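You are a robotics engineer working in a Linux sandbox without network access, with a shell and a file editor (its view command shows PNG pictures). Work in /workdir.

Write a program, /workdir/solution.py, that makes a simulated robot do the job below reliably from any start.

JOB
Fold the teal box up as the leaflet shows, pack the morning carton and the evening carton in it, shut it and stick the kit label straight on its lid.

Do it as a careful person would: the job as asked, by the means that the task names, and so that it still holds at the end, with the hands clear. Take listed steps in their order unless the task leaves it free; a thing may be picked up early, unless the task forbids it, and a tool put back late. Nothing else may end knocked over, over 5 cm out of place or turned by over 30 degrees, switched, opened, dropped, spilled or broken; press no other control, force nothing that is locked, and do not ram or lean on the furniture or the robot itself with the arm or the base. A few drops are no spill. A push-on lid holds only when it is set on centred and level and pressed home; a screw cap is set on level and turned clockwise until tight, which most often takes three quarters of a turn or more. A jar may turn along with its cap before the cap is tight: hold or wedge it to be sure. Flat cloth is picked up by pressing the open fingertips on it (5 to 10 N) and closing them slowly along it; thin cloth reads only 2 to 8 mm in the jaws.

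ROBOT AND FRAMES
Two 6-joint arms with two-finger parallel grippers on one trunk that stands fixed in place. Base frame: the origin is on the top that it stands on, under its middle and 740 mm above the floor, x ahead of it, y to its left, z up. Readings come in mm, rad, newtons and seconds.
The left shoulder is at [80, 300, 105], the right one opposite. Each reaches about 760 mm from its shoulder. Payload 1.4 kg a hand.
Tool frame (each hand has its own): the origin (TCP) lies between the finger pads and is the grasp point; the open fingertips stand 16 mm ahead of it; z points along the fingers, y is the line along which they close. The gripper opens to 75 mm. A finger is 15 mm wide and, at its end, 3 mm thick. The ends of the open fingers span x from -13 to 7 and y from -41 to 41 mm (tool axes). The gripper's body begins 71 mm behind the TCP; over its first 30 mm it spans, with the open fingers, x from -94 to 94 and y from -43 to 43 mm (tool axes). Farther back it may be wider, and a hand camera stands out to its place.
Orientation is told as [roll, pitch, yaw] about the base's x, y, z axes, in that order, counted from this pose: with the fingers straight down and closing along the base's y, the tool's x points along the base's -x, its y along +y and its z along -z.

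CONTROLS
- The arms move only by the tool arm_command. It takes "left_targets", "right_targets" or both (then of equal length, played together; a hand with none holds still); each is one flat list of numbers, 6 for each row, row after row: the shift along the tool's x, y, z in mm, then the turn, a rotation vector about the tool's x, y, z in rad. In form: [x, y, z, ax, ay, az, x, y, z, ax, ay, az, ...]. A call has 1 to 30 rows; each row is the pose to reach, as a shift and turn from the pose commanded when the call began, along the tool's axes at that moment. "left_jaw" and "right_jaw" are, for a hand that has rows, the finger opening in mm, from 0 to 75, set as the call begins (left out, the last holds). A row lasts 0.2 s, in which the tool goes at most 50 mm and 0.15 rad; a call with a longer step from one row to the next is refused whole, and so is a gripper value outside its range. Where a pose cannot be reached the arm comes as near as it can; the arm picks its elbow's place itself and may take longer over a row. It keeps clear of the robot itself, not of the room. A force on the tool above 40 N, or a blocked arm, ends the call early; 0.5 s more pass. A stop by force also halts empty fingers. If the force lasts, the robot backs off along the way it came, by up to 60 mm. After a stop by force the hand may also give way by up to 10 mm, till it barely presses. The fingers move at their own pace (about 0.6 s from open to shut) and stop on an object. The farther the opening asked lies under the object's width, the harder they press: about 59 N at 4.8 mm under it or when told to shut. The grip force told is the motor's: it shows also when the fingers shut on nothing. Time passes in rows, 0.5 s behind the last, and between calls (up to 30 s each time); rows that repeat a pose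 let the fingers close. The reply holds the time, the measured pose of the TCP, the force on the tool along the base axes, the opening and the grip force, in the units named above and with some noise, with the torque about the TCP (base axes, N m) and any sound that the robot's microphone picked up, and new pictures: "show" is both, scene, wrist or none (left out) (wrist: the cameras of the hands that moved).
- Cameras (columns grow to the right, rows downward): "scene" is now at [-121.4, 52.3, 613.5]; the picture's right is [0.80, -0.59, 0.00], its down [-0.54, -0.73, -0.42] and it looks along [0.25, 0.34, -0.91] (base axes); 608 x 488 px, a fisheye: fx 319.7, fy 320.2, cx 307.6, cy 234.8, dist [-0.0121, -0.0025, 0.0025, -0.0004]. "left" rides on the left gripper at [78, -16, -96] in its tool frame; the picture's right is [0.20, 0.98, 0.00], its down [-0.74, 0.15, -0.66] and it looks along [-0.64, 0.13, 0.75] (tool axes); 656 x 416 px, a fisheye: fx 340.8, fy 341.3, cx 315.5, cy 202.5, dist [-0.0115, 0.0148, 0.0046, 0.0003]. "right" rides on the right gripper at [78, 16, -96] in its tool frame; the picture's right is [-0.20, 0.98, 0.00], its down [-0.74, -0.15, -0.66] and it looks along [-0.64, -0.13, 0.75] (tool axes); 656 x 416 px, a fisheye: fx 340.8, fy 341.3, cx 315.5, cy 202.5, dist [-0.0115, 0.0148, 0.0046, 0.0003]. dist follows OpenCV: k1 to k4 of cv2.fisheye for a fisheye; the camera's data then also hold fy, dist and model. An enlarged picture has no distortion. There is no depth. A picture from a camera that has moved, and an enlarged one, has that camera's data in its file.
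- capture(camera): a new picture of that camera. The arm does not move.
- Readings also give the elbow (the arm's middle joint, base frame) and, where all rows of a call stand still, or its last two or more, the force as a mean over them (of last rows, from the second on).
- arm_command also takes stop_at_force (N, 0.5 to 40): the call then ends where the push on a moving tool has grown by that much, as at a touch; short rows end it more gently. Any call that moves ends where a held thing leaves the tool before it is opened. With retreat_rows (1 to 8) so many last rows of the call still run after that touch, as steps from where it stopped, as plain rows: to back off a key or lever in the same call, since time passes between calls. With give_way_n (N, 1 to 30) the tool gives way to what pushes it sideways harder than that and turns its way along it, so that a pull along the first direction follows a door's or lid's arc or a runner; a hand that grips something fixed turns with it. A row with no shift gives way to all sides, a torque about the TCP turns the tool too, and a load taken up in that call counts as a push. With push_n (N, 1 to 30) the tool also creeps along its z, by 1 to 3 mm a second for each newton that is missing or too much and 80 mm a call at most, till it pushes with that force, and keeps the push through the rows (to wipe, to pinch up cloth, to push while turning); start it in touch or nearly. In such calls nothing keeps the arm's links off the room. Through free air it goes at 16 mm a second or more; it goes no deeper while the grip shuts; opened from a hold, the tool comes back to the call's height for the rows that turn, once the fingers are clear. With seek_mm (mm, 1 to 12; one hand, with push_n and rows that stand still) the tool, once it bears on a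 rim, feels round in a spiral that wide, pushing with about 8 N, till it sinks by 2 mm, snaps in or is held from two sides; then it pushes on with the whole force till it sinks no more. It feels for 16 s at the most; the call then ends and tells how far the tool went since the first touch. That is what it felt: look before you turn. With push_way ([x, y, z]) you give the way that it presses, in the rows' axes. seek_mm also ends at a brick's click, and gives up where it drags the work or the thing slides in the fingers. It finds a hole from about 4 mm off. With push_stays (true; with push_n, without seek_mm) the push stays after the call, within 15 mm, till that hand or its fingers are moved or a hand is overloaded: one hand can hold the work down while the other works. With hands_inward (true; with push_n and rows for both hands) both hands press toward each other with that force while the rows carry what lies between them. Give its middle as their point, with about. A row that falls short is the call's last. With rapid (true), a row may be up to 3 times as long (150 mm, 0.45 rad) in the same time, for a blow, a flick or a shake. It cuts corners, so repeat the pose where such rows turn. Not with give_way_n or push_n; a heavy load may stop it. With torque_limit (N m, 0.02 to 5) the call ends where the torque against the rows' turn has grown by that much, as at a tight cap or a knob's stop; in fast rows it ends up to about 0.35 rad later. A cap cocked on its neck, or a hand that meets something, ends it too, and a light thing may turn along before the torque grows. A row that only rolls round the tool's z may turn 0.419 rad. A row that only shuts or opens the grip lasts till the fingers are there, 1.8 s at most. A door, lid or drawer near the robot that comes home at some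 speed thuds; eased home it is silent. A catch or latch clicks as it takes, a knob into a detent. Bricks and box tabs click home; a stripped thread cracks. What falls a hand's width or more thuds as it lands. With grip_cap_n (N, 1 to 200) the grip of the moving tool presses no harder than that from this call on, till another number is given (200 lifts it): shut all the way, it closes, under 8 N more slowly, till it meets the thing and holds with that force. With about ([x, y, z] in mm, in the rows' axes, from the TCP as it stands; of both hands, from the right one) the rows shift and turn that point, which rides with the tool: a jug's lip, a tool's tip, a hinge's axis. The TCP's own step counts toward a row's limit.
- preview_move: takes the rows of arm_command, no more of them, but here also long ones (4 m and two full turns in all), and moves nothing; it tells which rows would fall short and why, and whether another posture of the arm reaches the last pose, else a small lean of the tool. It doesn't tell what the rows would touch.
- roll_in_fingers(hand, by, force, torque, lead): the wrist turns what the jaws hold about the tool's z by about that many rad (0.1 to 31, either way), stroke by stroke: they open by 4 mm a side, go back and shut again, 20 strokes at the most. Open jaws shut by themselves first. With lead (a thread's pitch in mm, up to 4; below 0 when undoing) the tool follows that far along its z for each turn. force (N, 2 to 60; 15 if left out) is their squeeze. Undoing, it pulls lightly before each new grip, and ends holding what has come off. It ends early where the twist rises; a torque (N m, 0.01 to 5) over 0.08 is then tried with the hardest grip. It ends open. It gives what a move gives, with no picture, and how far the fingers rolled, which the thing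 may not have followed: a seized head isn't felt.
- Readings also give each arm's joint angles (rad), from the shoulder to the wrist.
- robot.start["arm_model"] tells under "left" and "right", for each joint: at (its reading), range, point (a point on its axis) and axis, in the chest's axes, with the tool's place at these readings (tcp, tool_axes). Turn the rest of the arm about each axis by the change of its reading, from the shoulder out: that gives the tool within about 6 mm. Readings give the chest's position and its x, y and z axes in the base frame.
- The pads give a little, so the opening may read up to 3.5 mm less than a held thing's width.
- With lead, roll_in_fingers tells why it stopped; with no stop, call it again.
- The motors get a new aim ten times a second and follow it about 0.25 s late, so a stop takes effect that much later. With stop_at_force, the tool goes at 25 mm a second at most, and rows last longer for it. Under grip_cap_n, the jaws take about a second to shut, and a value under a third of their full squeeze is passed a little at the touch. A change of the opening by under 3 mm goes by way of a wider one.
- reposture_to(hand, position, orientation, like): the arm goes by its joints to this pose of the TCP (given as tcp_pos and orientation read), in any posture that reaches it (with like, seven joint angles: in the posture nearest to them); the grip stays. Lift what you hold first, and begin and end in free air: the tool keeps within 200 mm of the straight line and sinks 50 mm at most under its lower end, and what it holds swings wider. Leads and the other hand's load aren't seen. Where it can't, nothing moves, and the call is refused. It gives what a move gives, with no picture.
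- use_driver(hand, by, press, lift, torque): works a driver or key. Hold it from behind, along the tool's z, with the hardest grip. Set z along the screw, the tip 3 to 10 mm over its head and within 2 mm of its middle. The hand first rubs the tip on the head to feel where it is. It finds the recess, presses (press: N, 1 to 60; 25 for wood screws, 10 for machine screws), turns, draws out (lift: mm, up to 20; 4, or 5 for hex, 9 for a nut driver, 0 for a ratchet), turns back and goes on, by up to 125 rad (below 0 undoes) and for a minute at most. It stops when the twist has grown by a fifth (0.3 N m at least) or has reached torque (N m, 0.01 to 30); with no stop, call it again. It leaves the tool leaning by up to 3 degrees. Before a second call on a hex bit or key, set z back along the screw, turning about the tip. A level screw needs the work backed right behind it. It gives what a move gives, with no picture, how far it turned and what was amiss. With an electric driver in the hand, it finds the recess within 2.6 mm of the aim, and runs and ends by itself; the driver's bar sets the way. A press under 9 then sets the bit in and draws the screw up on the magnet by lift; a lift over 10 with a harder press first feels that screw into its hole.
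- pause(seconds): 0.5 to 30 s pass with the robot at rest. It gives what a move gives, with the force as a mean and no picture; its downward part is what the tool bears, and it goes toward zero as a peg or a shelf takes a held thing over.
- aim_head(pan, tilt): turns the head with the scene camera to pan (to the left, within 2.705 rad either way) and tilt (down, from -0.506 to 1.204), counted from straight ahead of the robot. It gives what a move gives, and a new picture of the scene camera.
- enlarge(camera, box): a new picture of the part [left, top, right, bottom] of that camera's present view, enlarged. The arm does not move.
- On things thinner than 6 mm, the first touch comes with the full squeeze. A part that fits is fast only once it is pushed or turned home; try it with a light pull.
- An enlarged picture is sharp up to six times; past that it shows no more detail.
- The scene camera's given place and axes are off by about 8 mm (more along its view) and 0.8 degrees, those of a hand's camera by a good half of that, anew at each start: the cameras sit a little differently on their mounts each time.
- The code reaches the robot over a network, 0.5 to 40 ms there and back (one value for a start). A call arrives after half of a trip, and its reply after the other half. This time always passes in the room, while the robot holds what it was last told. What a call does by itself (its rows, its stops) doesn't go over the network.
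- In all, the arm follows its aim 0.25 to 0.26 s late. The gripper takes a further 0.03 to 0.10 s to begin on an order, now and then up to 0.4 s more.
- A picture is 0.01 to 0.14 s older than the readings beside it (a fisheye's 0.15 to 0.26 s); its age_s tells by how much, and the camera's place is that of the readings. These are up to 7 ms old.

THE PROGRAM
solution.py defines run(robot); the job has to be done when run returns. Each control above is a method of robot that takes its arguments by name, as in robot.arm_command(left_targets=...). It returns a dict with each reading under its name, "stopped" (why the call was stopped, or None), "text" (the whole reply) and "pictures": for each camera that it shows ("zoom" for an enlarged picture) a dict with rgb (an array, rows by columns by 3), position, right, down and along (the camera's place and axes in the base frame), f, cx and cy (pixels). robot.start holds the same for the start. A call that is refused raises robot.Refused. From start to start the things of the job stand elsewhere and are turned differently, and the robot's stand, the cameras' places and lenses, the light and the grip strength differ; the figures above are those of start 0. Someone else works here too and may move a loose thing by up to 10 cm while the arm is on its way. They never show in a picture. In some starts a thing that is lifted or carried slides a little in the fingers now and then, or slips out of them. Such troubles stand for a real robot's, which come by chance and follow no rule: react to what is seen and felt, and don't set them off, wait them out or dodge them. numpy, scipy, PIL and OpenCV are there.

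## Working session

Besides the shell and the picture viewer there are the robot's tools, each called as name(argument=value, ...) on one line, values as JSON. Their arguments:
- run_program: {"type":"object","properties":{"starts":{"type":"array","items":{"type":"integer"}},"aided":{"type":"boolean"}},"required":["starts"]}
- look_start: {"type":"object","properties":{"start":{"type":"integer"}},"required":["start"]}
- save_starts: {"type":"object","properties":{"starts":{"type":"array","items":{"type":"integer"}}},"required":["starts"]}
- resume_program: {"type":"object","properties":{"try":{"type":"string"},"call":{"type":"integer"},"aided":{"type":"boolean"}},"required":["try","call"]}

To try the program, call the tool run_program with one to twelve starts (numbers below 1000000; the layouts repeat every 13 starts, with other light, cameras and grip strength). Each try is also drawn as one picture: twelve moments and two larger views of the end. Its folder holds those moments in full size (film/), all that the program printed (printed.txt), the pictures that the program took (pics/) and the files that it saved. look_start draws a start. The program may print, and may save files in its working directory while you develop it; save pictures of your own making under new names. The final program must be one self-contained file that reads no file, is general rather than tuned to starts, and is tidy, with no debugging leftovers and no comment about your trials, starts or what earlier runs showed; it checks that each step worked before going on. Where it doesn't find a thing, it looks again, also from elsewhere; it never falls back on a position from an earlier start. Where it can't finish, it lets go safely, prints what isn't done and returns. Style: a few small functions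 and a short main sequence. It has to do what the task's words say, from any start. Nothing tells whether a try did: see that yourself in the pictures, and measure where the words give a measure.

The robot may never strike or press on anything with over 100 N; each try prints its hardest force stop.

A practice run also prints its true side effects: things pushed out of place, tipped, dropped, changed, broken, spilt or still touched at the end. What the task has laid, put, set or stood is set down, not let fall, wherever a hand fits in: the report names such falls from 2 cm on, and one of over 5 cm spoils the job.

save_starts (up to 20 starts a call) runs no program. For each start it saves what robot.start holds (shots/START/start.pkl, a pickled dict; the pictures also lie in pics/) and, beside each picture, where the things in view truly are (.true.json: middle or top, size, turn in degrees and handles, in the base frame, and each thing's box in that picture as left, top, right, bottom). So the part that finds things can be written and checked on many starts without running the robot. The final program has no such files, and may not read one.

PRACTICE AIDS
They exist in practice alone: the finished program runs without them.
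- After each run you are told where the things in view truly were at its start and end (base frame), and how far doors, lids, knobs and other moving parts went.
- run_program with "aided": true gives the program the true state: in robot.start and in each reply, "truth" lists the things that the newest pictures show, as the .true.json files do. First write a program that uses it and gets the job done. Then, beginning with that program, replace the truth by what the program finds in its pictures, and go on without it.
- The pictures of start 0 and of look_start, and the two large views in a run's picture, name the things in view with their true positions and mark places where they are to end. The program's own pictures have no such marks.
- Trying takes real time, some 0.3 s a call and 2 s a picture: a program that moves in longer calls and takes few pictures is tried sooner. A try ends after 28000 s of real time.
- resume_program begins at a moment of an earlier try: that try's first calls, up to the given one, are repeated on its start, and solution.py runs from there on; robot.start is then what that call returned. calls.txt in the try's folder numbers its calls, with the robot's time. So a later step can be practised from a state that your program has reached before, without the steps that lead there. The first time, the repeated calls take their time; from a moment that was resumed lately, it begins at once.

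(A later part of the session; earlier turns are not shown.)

```bash
cd /workdir; ls; ls dev; wc -l dev/*.py
```

```text
dev
dev_v1
pics
runs
shots
solution.py
start0
__pycache__
ana.py
box.py
cal.py
cal_10.pkl
cal_23.pkl
calls.py
fake.py
find.py
fold.py
geo.py
kin.py
lab.py
label.py
lay.py
lid.py
main.py
mont.py
old
old2
pack.py
rig.py
rig0.py
saves
see.py
show.py
side.py
tf.py
use.sh
v1.py
v2.py
   40 dev/ana.py
   75 dev/box.py
   65 dev/cal.py
    7 dev/calls.py
   73 dev/fake.py
   61 dev/find.py
  195 dev/fold.py
   56 dev/geo.py
  191 dev/kin.py
   54 dev/lab.py
   79 dev/label.py
  136 dev/lay.py
   91 dev/lid.py
   11 dev/main.py
   26 dev/mont.py
   43 dev/pack.py
  251 dev/rig.py
   28 dev/rig0.py
  215 dev/see.py
    6 dev/show.py
   82 dev/side.py
   10 dev/tf.py
   35 dev/v1.py
   10 dev/v2.py
 1840 total
```

```bash
cd /workdir/dev; cat kin.py box.py
```

```text
import itertools
from functools import cached_property

import cv2
import numpy as np
from scipy.ndimage import map_coordinates
from scipy.optimize import least_squares
from scipy.spatial.transform import Rotation

# ---- Poses: 4 x 4 matrices in millimetres, singly or stacked ----

X, Y, Z = np.eye(3)
SAME = np.eye(4)


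def turn(axis, angle):
    i, j = {"x": (1, 2), "y": (2, 0), "z": (0, 1)}[axis]
    T = np.zeros((*np.shape(angle), 4, 4)) + SAME
    T[..., i, i] = T[..., j, j] = np.cos(angle)
    T[..., j, i], T[..., i, j] = np.sin(angle), -np.sin(angle)
    return T


def shift(x=0.0, y=0.0, z=0.0):
    T = np.zeros((*np.broadcast(x, y, z).shape, 4, 4)) + SAME
    T[..., 0, 3], T[..., 1, 3], T[..., 2, 3] = x, y, z
    return T


def place(x, y, yaw):
    return shift(x, y) @ turn("z", yaw)


def place_of(T):
    return np.stack([T[..., 0, 3], T[..., 1, 3], np.arctan2(T[..., 1, 0], T[..., 0, 0])], -1)


def hinged(point, axis, degrees):
    return shift(*point) @ turn(axis, np.radians(degrees)) @ shift(*np.negative(point))


def frame(R, p):
    T = np.eye(4)
    T[:3, :3], T[:3, 3] = R, p
    return T


def inverse(T):
    return np.linalg.inv(T)


def carry(T, points):
    return np.einsum("...ij,...j->...i", T[..., :3, :3], points) + T[..., :3, 3]


def length(v):
    return np.sqrt(np.einsum("...i,...i", v, v))


def unit(v):
    return v / length(v)[..., None]


def ray(flat, up, degrees):
    """The direction that has turned by so much from flat toward up."""
    return np.cos(np.radians(degrees)) * flat + np.sin(np.radians(degrees)) * up


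def aim(p, z, x):
    """The pose at p with its z along z and its x as near to x as may be."""
    y = unit(np.cross(z, x))
    return frame(np.c_[np.cross(y, unit(z)), y, unit(z)], p)


def to_row(T):
    return np.concatenate([T[..., :3, 3], Rotation.from_matrix(T[..., :3, :3]).as_rotvec()], -1)


def from_row(row):
    return frame(Rotation.from_rotvec(row[3:6]).as_matrix(), row[:3])


def between(A, B, step, swing=0.085, least=1):
    """Poses on the straight way from A, which is left out, to B."""
    row = to_row(inverse(A) @ B)
    n = int(np.ceil(max(length(row[:3]) / step, length(row[3:]) / swing, least, 1)))
    return [A @ from_row(row * (i + 1) / n) for i in range(n)]


def grid(*ranges):
    """All combinations of the values, one flat array for each range."""
    return [axis.ravel() for axis in np.meshgrid(*ranges)]


def best(options):
    return max(options, key=lambda option: option[0])


# ---- The arms' build ----

SIDE = {"left": 1.0, "right": -1.0}
DOWN = np.diag([-1.0, 1.0, -1.0])
UPPER_ARM, FOREARM, FOREARM_BEND = 264.0, np.hypot(245.0, 60.0), np.arctan2(60.0, 245.0)
WRIST, HAND, CRANK = 74.0, 166.3, 44.0
LOW = np.array([-2.0, -1.536, 0.6, -1.536, 0.035, -2.059])
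HIGH = np.array([1.85, 2.059, 3.054, 1.536, 3.107, 2.059])
STIFFNESS = np.array([80.0, 80.0, 80.0, 10.0, 10.0, 10.0])
FRICTION = np.array([0.003, 0.0105, 0.010, 0.005, 0.007, 0.006])
TIP, CORNER = (0.5, 0.0, 16.0), (5.8, 0.0, 16.0)
# Balls that cover fingers, wrist, camera, gripper and arm: link, middle and radius.
BALLS = np.array([(4, -18, 0, -28, 26), (3, 0, 0, 0, 44), (2, 74, 0, 62, 44), (2, 15, 0, 20, 50), (4, 87, -18, -108, 21),
                  (4, -44, 0, -115, 36), *((4, x, y, -74, 29) for x in (-77, -11) for y in (-25, 25)),
                  *((1, x, 0, 60, 40) for x in (60, 105, 150, 195)), (1, 0, 0, 0, 55), (0, 0, 0, 205, 42)], float)


def links(hand, q):
    """Frames of shoulder, elbow, wrist, hand root and tool at the joint angles q."""
    s, q = SIDE[hand], np.moveaxis(q, -1, 0)
    shoulder = shift(60, 300 * s, 105) @ turn("z", -s * q[0]) @ shift(20) @ turn("y", q[1])
    elbow = shoulder @ shift(z=UPPER_ARM) @ turn("y", q[2] - np.pi / 2)
    wrist = elbow @ shift(245, 0, 60) @ turn("y", q[3])
    root = wrist @ shift(WRIST) @ turn("z", s * (q[4] - np.pi / 2))
    tool = root @ turn("x", -s * q[5]) @ (shift(HAND, 0, -CRANK) @ turn("y", np.pi / 2))
    return shoulder, elbow, wrist, root, tool


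def forward(hand, q):
    return links(hand, q)[-1]


def joints(hand, T):
    """Joint angles that put the tool at T, whether or not they lie within their ranges."""
    s = SIDE[hand]
    x, y, z = np.moveaxis(carry(T, [-CRANK, 0, -HAND]) - [60, 300 * s, 105], -1, 0)
    R = turn("z", -np.arctan2(y, x)) @ T
    swing, pitch = np.arcsin(np.clip(R[..., 1, 2], -1, 1)), np.arctan2(R[..., 0, 2], R[..., 2, 2]) % (2 * np.pi) - np.pi / 2
    out, up = np.hypot(x, y) - 20 - WRIST * np.cos(pitch), z + WRIST * np.sin(pitch)
    bend = np.arccos(np.clip((out**2 + up**2 - UPPER_ARM**2 - FOREARM**2) / (2 * UPPER_ARM * FOREARM), -1, 1))
    lean = np.arctan2(out, up) - np.arctan2(FOREARM * np.sin(bend), UPPER_ARM + FOREARM * np.cos(bend))
    elbow, R = bend + FOREARM_BEND, turn("z", -swing) @ turn("y", -pitch) @ R
    roll = np.arctan2(R[..., 1, 0], -R[..., 2, 0])
    return np.stack([-s * np.arctan2(y, x), lean, elbow, pitch - lean - elbow + np.pi / 2, np.pi / 2 + s * swing, -s * roll], -1)


def levers(hand, q):
    """How the fingertips move with each joint, in metres for a radian."""
    shoulder, elbow, wrist, root, tool = (F[..., :3, :] for F in links(hand, q))
    s, foot = SIDE[hand], shoulder[..., 3] * Z + [60, 300 * SIDE[hand], 0]
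    axes = np.stack([-s * unit(foot * Z), shoulder[..., 1], elbow[..., 1], wrist[..., 1], s * root[..., 2], -s * root[..., 0]], -2)
    pivots = np.stack([foot] + [F[..., 3] for F in (shoulder, elbow, wrist, root, root)], -2)
    return 1e-3 * np.cross(axes, carry(tool, TIP)[..., None, :] - pivots)


def give(hand, q, push):
    """How far the soft joints give way when the fingertips exert a force."""
    return np.einsum("...ij,...j->...i", levers(hand, q), push) / STIFFNESS


def balls(hand, q, more=()):
    """Middles and radii of the balls that cover an arm."""
    table = np.vstack([BALLS, *more])
    middles = carry(np.stack(links(hand, q), -3)[..., table[:, 0].astype(int), :, :], table[:, 1:4] * [1, SIDE[hand], 1])
    return as_balls(middles, table[:, 4:])


def as_balls(points, radius=0):
    return np.concatenate([points, 0 * points[..., :1] + radius], -1)


def gap(a, b):
    a, b = a[..., :, None, :], b[..., None, :, :]
    return (length(a[..., :3] - b[..., :3]) - a[..., 3] - b[..., 3]).min((-1, -2))


def post_gap(a, posts):
    """The least gap between balls and upright cylinders, which are given by x, y, radius and height."""
    a = a[..., None, :]
    return (np.maximum(length(a[..., :2] - posts[:, :2]) - posts[:, 2], a[..., 2] - posts[:, 3]) - a[..., 3]).min((-1, -2))


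def leeway(q):
    """The joints' least distance from their limits, reckoned as millimetres of room."""
    return 200 * (np.minimum(q - LOW, HIGH - q).min(-1) - 0.05)


def rpy_pose(p, rpy):
    return frame(Rotation.from_euler("xyz", rpy).as_matrix() @ DOWN, p)


def pose_rpy(T):
    return Rotation.from_matrix(T[:3, :3] @ DOWN).as_euler("xyz")
from kin import *

# ---- The box: its x points to its right side, its y to the lid; folds are angles in degrees ----

CARD = 3.0
# Panels of the flat blank: parent, direction from the crease, distance of the crease, corners counter-clockwise.
# The middle panels give their right half alone.
MIDDLE_PANELS = {
    "base": (None, (0, 1), 0, [(88.2, -51.5), (88.2, 51.5)]),
    "front": ("base", (0, -1), 51.5, [(85, -110.3), (85, -51.5)]),
    "back": ("base", (0, 1), 51.5, [(85, 51.5), (85, 110.5)]),
    "lid": ("back", (0, 1), 110.5, [(76.6, 110.5), (76.6, 210)]),
    "tuck": ("lid", (0, 1), 210, [(72.8, 210), (72.8, 242.5), (71.2, 250), (66.8, 256.4), (60.4, 260.7), (52.8, 262.3)]),
}
SIDE_PANELS = {
    "outer": ("base", 88.2, [(88.2, -53), (147.3, -53), (147.3, 53), (88.2, 53)]),
    "top": ("outer", 147.3, [(147.3, -49), (154.1, -48.6), (154.1, 48.6), (147.3, 49)]),
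    "inner": ("top", 154.1, [(154.1, -48.6), (210.5, -45.7), (210.5, 45.7), (154.1, 48.6)]),
    "front ear": ("front", 85, [(85, -108), (107, -106.7), (131.1, -92.5), (131.1, -58.5), (127.5, -54.8), (85, -54.8)]),
    "back ear": ("back", 85, [(85, 54.8), (127.5, 54.8), (131.1, 58.5), (131.1, 92.5), (107, 106.7), (85, 108)]),
    "wing": ("lid", 76.6, [(76.6, 112.5), (84, 113.3), (92, 117), (102, 124), (111, 133), (120, 144), (127, 155.3),
                           (127, 186), (76.6, 203.5)]),
}


def list_panels():
    panels = {name: (parent, way, at, half + [(-x, y) for x, y in half[::-1]])
              for name, (parent, way, at, half) in MIDDLE_PANELS.items()}
    for side, s in (("right", 1), ("left", -1)):
        for name, (parent, at, corners) in SIDE_PANELS.items():
            parent = f"{side} {parent}" if parent in SIDE_PANELS else parent
            panels[f"{side} {name}"] = (parent, (s, 0), at, [(s * x, y) for x, y in corners[::s]])
    return panels


def list_rims(step=5.0):
    """Points along all panels' edges: the panel's number, the point and the edge's direction, which corners lack."""
    rims = []
    for number, (*_, corners) in enumerate(PANELS.values()):
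        ring = np.c_[corners, np.zeros(len(corners))]
        for a, b in zip(ring, np.roll(ring, -1, 0)):
            n = max(1, int(length(b - a) / step))
            rims += [(number, a + t * (b - a), unit(b - a) * (t > 0)) for t in np.r_[0, (np.arange(n) + 0.5) / n]]
    return [np.array(column) for column in zip(*rims)]


def draw_blank():
    numbers = np.full((600, 600), 255, np.uint8)
    for number, (*_, corners) in enumerate(PANELS.values()):
        cv2.fillConvexPoly(numbers, np.round(corners).astype(np.int32) + 300, number)
    return numbers


PANELS = list_panels()
BLANK = draw_blank()
RIM_PANEL, RIM_POINT, RIM_WAY = list_rims()
RIM_CORNER = ~RIM_WAY.any(1)
CREASES = np.array([shift(dx * at, dy * at, CARD / 2) @ turn("z", np.arctan2(-dx, dy)) for _, (dx, dy), at, _ in PANELS.values()])


def panel_at(points):
    x, y, _ = np.moveaxis(np.clip(np.round(points) + 300, 0, 599).astype(int), -1, 0)
    return BLANK[y, x]


def panel_frames(folds):
    """Where each panel's flat coordinates have gone."""
    frames, bends = {}, CREASES @ turn("x", np.radians([folds.get(name, 0) for name in PANELS])) @ inverse(CREASES)
    for name, bend in zip(PANELS, bends):
        frames[name] = frames.get(PANELS[name][0], SAME) @ bend
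    return frames


def folded(folds, panels=RIM_PANEL, points=RIM_POINT):
    return carry(np.array(list(panel_frames(folds).values()))[panels], points)
```

```bash
cd /workdir/dev; cat see.py cal.py
```

```text
from box import *

# ---- Pictures ----

TEAL, YELLOW, PURPLE, WHITE = range(4)


def patch(left, right, low, high):
    return [(left, low), (right, low), (right, high), (left, high)]


# What the things look like from above: coloured polygons, of which the later ones cover the earlier.
PATTERNS = {
    "blank": [(TEAL, corners) for *_, corners in PANELS.values()],
    "morning": [(YELLOW, patch(-46, 46, -22.5, 22.5)), (WHITE, patch(-43, 43, -2, 19.5))],
    "evening": [(PURPLE, patch(-46, 46, -22.5, 22.5)), (WHITE, patch(-43, 43, -2, 19.5))],
    "label": [(WHITE, patch(-30, 30, -42.5, 42.5)), (YELLOW, patch(-30, 30, 29, 42.5))],
}
TIP_MARKS = np.array([[5.7, 38.3, 15.0], [5.7, -38.3, 15.0]])


class View:
    """A picture with its lens and its camera's pose, and the balls that may stand in the way."""

    def __init__(self, picture, error=SAME, screens=np.zeros((0, 4))):
        self.lens, self.rgb, self.screens = picture, picture["rgb"], screens
        axes = np.transpose([picture["right"], picture["down"], picture["along"]])
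        self.pose = frame(Rotation.from_matrix(axes).as_matrix(), picture["position"]) @ error
        self.red, self.green, self.blue = cv2.split(cv2.GaussianBlur(self.rgb.astype(np.float32), (0, 0), 0.7))
        self.teal = np.minimum(self.green, self.blue + 10) - self.red

    @cached_property
    def colours(self):
        """How surely each pixel is teal, yellow, purple and white."""
        r, g, b = self.red, self.green, self.blue
        top, low = np.maximum(np.maximum(r, g), b) + 15, np.minimum(np.minimum(r, g), b)
        tints = [self.teal / top / 0.5, (np.minimum(r, g) - b) / top / 0.7, np.minimum(2.5 * (r - g), b - g) / top / 0.4]
        tints = np.clip(3 * np.dstack(tints) - 1, 0, 1)
        return np.dstack([tints, np.clip(3 * low / np.percentile(low, 99.7) - 1.2, 0, 1) * (1 - tints.max(2))]).astype(np.float32)

    def pixels(self, points, pose=None):
        d = carry(inverse(self.pose if pose is None else pose), points)
        if self.lens.get("model") == "fisheye":
            aside = np.maximum(length(d[..., :2]), 1e-9)
            angle = np.arctan2(aside, d[..., 2])
            scale = angle * np.polyval([*self.lens["dist"][::-1], 1], angle**2) / aside
        else:
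            scale = 1 / np.maximum(d[..., 2], 1e-6)
        focus = [self.lens["f"], self.lens.get("fy", self.lens["f"])]
        return d[..., :2] * scale[..., None] * focus + [self.lens["cx"], self.lens["cy"]]

    def plan(self, image, plane, xs, ys):
        """The image as it lies in the xy plane of a frame, rows along ys."""
        uv = self.pixels(carry(plane, np.stack(np.meshgrid(xs, ys, [0]), -1)[:, :, 0])).astype(np.float32)
        return cv2.remap(image, uv[..., 0], uv[..., 1], cv2.INTER_LINEAR)

    def screened(self, points):
        rays, middles = points - self.pose[:3, 3], self.screens[:, :3] - self.pose[:3, 3]
        along = unit(rays) @ middles.T
        return ((length(middles) ** 2 - along**2 < self.screens[:, 3] ** 2) & (along < length(rays)[..., None] + 20)).any(-1)


def sample(image, uv, outside=np.nan):
    return map_coordinates(image, [uv[..., 1], uv[..., 0]], order=1, cval=outside)


def match(view, name, guess, span, angles, cell):
    """How well a thing's pattern fits, 1 at best, and where: in the plane of a guess and within a span of it."""
    used = sorted({colour for colour, _ in PATTERNS[name]})
    n, m = int((max(length(np.array(corners)).max() for _, corners in PATTERNS[name]) + 15) / cell), int(span / cell)
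    steps = np.arange(-n - m, n + m + 1) * cell
    seen, found = view.plan(np.ascontiguousarray(view.colours[..., used]), guess, steps, steps), []
    for turned in turn("z", np.radians(angles)):
        filled = np.zeros((2 * n + 1, 2 * n + 1, len(used)), np.float32)
        for colour, corners in PATTERNS[name]:
            corners = 16 * (corners @ turned[:2, :2].T / cell + n)
            cv2.fillConvexPoly(filled, corners.astype(np.int32), [float(colour == c) for c in used], shift=4)
        filled = filled.squeeze()
        rim = cv2.GaussianBlur(filled, (0, 0), 0.7) - cv2.GaussianBlur(filled, (0, 0), 5)
        _, score, _, (i, j) = cv2.minMaxLoc(cv2.matchTemplate(seen, rim / (rim * filled).sum(), cv2.TM_CCORR))
        found.append((score, guess @ shift((i - m) * cell, (j - m) * cell) @ turned))
    return best(found)


def cover(view, camera, folds, shrink=1):
    """The pixels that the box covers for a camera given in its frame."""
    covered = np.zeros(np.array(view.red.shape) // shrink, np.float32)
    for face in (0, CARD):
        uv = view.pixels(folded(folds, RIM_PANEL[RIM_CORNER], RIM_POINT[RIM_CORNER] + face * Z), camera)
        uv = (16 * np.clip(uv + 0.5, -9999, 9999) / shrink - 8).astype(np.int32)
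        for corners in np.split(uv, np.flatnonzero(np.diff(RIM_PANEL[RIM_CORNER])) + 1):
            cv2.fillConvexPoly(covered, corners, 1, shift=4)
    return covered


def visible_edges(view, camera, folds):
    """The rim points on the box's outline and on its pale cut edges: panel, point, pixel, way outward, whether cut."""
    unfold = inverse(np.array(list(panel_frames(folds).values())))
    eyes, outward = carry(unfold, camera[:3, 3]), np.cross(RIM_WAY, Z)
    facing = (unit(eyes[RIM_PANEL] - RIM_POINT) * outward).sum(1)
    cut = (facing > 0.6) & (panel_at(RIM_POINT + 1.5 * outward) == 255)
    points = RIM_POINT + np.outer(np.where(cut, 0.5, eyes[RIM_PANEL, 2] > 0), CARD * Z)
    spots = folded(folds, RIM_PANEL, points)
    uv = view.pixels(spots, camera)
    out = unit((view.pixels(folded(folds, RIM_PANEL, points + RIM_WAY), camera) - uv + 1e-9) @ [[0, 1], [-1, 0]])
    covered = cover(view, camera, folds)
    ahead, behind = (sum(sample(covered, uv + s * d * out) for d in (4, 7)) for s in (1, -1))
    flat = carry(unfold[:, None], spots) - eyes[:, None]
    share = (CARD / 2 - eyes[:, None, 2]) / (flat[..., 2] + 1e-9)
    hidden = (panel_at(eyes[:, None] + share[..., None] * flat) == np.arange(len(PANELS))[:, None]) & (share < 0.995)
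    keep = (cut | (np.abs(ahead - behind) > 1.8)) & ~hidden.any(0) & ~RIM_CORNER
    keep &= ~view.screened(carry(view.pose @ inverse(camera), spots))
    return [column[keep] for column in (RIM_PANEL, points, uv, out * np.where(ahead > behind, -1, 1)[:, None], cut)]


def find_edges(view, camera, folds, reach):
    """Those visible edges that the picture shows within reach, and the share of all that they make."""
    panels, points, uv, out, cut = visible_edges(view, camera, folds)
    steps = np.arange(-reach - 6, reach + 6.01, 0.5)
    line = uv[:, None] + steps[:, None] * out[:, None]
    teal, red, warm = (sample(image, line) for image in (view.teal, view.red, 2 * view.red - 1.7 * view.blue))
    drop = (teal[:, 4:-12] - teal[:, 12:-4]) / np.maximum(np.nanmax(teal, 1, initial=0), 30)[:, None]
    ridge = (warm[:, 8:-8] - np.maximum(warm[:, :-16], warm[:, 16:])) / (red[:, 8:-8] + 20) * 1.5
    strength, steps = np.nan_to_num(np.where(cut[:, None], ridge, drop)), steps[8:-8]
    peak = (strength - 0.2 * np.abs(steps) / reach - (np.abs(steps) > reach)).argmax(1)[:, None]
    height = np.take_along_axis(strength, peak, 1)
    weight = np.clip(strength - 0.6 * height, 0, None) * (np.abs(steps - steps[peak]) <= 2) + 1e-12
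    found, uv = height[:, 0] > 0.4, uv + (weight @ steps / weight.sum(1))[:, None] * out
    return [column[found] for column in (panels, points, uv, out)], found.sum() / max(len(found), 30)


def edge_misses(view, camera, folds, edges):
    panels, points, uv, out = edges
    return ((view.pixels(folded(folds, panels, points), camera) - uv) * out).sum(1)


def sight_blank(view, guess):
    """The camera's pose in the flat blank's frame with a weight matrix for its errors, or None."""
    blank = match(view, "blank", guess @ shift(z=CARD), 60, range(-8, 9, 2), 2.5)[1] @ shift(z=-CARD)
    camera = inverse(blank) @ view.pose

    def misses(row):
        return np.r_[edge_misses(view, camera @ from_row(row), {}, edges), 0.03 * row[:3], 6 * row[3:]]

    for reach in (20, 14, 8, 4, 3):
        edges, _ = find_edges(view, camera, {}, reach)
        if len(edges[0]) < 50:
            return None
        fit = least_squares(misses, np.zeros(6), loss="cauchy", f_scale=reach / 6, x_scale=[1] * 3 + [0.004] * 3)
        camera = camera @ from_row(fit.x)
    good = np.abs(fit.fun[:-6]) < 1.0
    if good.sum() < 50 or good.mean() < 0.7:
        return None
    J = np.array([(misses(d) - misses(-d))[:-6][good] / (2 * d.sum()) for d in np.diag([0.1] * 3 + [5e-4] * 3)])
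    return camera, np.linalg.cholesky(J @ J.T / good.sum() + 1e-9 * np.eye(6)).T


def overlap(view, box):
    """A function that tells how well the box at a place and with given folds agrees with the view's teal."""
    teal = cv2.resize(view.colours[..., TEAL], None, fx=0.25, fy=0.25, interpolation=cv2.INTER_AREA)
    free = np.ones_like(teal)
    for *middle, radius in view.screens:
        u, v = view.pixels([middle, middle + radius * view.pose[:3, 0]]) / 4
        cv2.circle(free, np.clip(u, -9999, 9999).astype(int).tolist(), int(min(length(v - u), 999)), 0.2, -1)
    worth = teal - free * (1 - teal)
    return lambda B, folds: (worth * cover(view, inverse(B) @ view.pose, folds, 4)).sum()


def rough_fit(view, box, folds, ranges):
    """The box's place near a guess and its folds within their ranges, by the area that they cover."""
    agreement = overlap(view, box)
    for size in (1, 0.5):
        for name, (low, high) in ranges.items():
            angles = np.r_[folds.get(name, 0), np.arange(low, high + 1, 5)]
            folds = best((agreement(box, {**folds, name: a}) - 0.5 * abs(a - angles[0]), {**folds, name: a}) for a in angles)[1]
        for step in np.diag([6, 6, 0.04]) * size:
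            box = best((agreement(box @ place(*n * step), folds) - abs(n), box @ place(*n * step)) for n in range(-4, 5))[1]
    return box, folds


def fit_box(view, box, folds, ranges):
    """The box's place and folds in a view, and the share of its visible edges that bear them out."""
    box, folds = rough_fit(view, box, folds, ranges)
    spreads = [6 if name in ranges else 2 if folds.get(name) else 1 for name in list(PANELS)[1:]]

    def unpack(v):
        return box @ place(*v[:3] * [10, 10, 0.07]), {n: folds.get(n, 0) + d for n, d in zip(list(PANELS)[1:], v[3:] * spreads)}

    def misses(v):
        B, angles = unpack(v)
        off = edge_misses(view, inverse(B) @ view.pose, angles, edges) / (0.2 * reach)
        return np.r_[2 * v, off / (1 + off**2) ** 0.35]

    v = np.zeros(3 + len(spreads))
    for reach in (14, 8, 4, 2.5):
        B, angles = unpack(v)
        edges, share = find_edges(view, inverse(B) @ view.pose, angles, reach)
        v = least_squares(misses, v, method="lm", ftol=1e-2).x
    return *unpack(v), share


def sight_fingertips(views, camera):
    """Pixels of the two open fingertips, which alone stay dark in all of a hand's views."""
    bright, tips = np.sort([view.rgb[..., 1] for view in views], 0)[-2].astype(np.float32), []
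    for mark in TIP_MARKS:
        tip, root = views[0].pixels([mark, mark + [-4, 3 * np.sign(mark[1]), -35]], camera)
        u, v = np.round(tip).astype(int)
        about = cv2.resize(bright[v - 45:v + 75, u - 60:u + 60], None, fx=4, fy=4, interpolation=cv2.INTER_CUBIC)
        dark = about < (np.percentile(about, 5) + np.percentile(about[:100], 30)) / 2
        _, labels, stats, _ = cv2.connectedComponentsWithStats(dark.astype(np.uint8))
        rows, columns = np.nonzero(labels == 1 + stats[1:, cv2.CC_STAT_AREA].argmax())
        spots = (np.c_[columns, rows] - 1.5) / 4 + [u - 60, v - 45]
        ahead = spots @ unit(tip - root)
        tips.append(spots[ahead > ahead.max() - 1.5].mean(0))
    return np.array(tips)
from see import *

# ---- The arms' errors: joint zeros, flex of joints 2 to 5, pose of the arm's foot, pose of the camera on its mount ----

ERROR_MEAN = np.array([0] * 6 + [0.0015, 0.001, 0.01, 0.02] + [0] * 12, float)
ERROR_SPREAD = np.array([0.025] * 6 + [0.001, 0.001, 0.005, 0.008] + [3, 3, 3, 0.02, 0.02, 1e-6] + [4, 4, 7] + [0.006] * 3)


def mount(hand):
    s = SIDE[hand]
    return aim([78.3, -16.3 * s, -96.8], [-0.642, 0.134 * s, 0.755], [0.204 * s, 0.979, 0])


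def gravity_torques(hand, q):
    """The rough load of the arm's own weight on each joint, in N m."""
    frames, masses, torques = links(hand, q), (1.5, 1.0, 0.47, 0.4, 0.7), np.zeros(np.shape(q))
    centres = [carry(F, c) for F, c in zip(frames, ([0, 0, 132], [122, 0, 54], [55, 0, 0], [5, 0, 0], [-40, 0, -90]))]
    for i, F in enumerate(frames[:4]):
        lever = sum(mass * (centre - F[..., :3, 3]) for mass, centre in zip(masses[i:], centres[i:]))
        axis = F[..., 1] if i < 3 else SIDE[hand] * F[..., 2]
        torques[..., i + 1] = 9.81e-3 * (lever[..., 0] * axis[..., 1] - lever[..., 1] * axis[..., 0])
    return torques


def foot_error(hand, errors):
    foot = shift(60, 300 * SIDE[hand], 64)
    return foot @ from_row(errors[10:16]) @ inverse(foot)


def joint_errors(hand, errors, q, exerted=0):
    return errors[:6] + np.r_[0, errors[6:10], 0] * (gravity_torques(hand, q) - exerted)


def true_pose(hand, errors, q, exerted=0):
    return foot_error(hand, errors) @ forward(hand, q + joint_errors(hand, errors, q, exerted))


def true_joints(hand, errors, T):
    """The joint readings with which the tool truly is at T."""
    bent = joints(hand, inverse(foot_error(hand, errors)) @ T)
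    return bent - joint_errors(hand, errors, bent - errors[:6])


def fit_errors(sights, tips, blank):
    """Errors of both arms and the blank's place that explain what the hands saw, and what is left unexplained.

    For each hand, sights lists (joints, camera pose in the blank's frame, weights) and tips is (view, fingertip pixels).
    """
    n, stacks = len(ERROR_MEAN), {hand: [np.array(column) for column in zip(*sights[hand])] for hand in SIDE}

    def unpack(v):
        errors = {hand: ERROR_MEAN + ERROR_SPREAD * v[i * n:(i + 1) * n] for i, hand in enumerate(SIDE)}
        return errors, blank @ place(*v[2 * n:] * [30, 30, 0.1])

    def misses(v):
        (errors, B), parts = unpack(v), [v]
        for hand, (q, seen, weights) in stacks.items():
            camera, (view, pixels) = mount(hand) @ from_row(errors[hand][16:]), tips[hand]
            off = to_row(inverse(B @ seen) @ true_pose(hand, errors[hand], q) @ camera)
            parts += [(weights @ off[..., None]).ravel() / 0.3, (view.pixels(TIP_MARKS, camera) - pixels).ravel() / 0.7]
        return np.concatenate(parts)

    fit = least_squares(misses, np.zeros(2 * n + 3), method="lm", ftol=1e-3)
    fit = least_squares(misses, fit.x, loss="cauchy", f_scale=4, ftol=1e-3)
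    return *unpack(fit.x), 1.5 * np.median(np.abs(fit.fun[len(fit.x):]))
```

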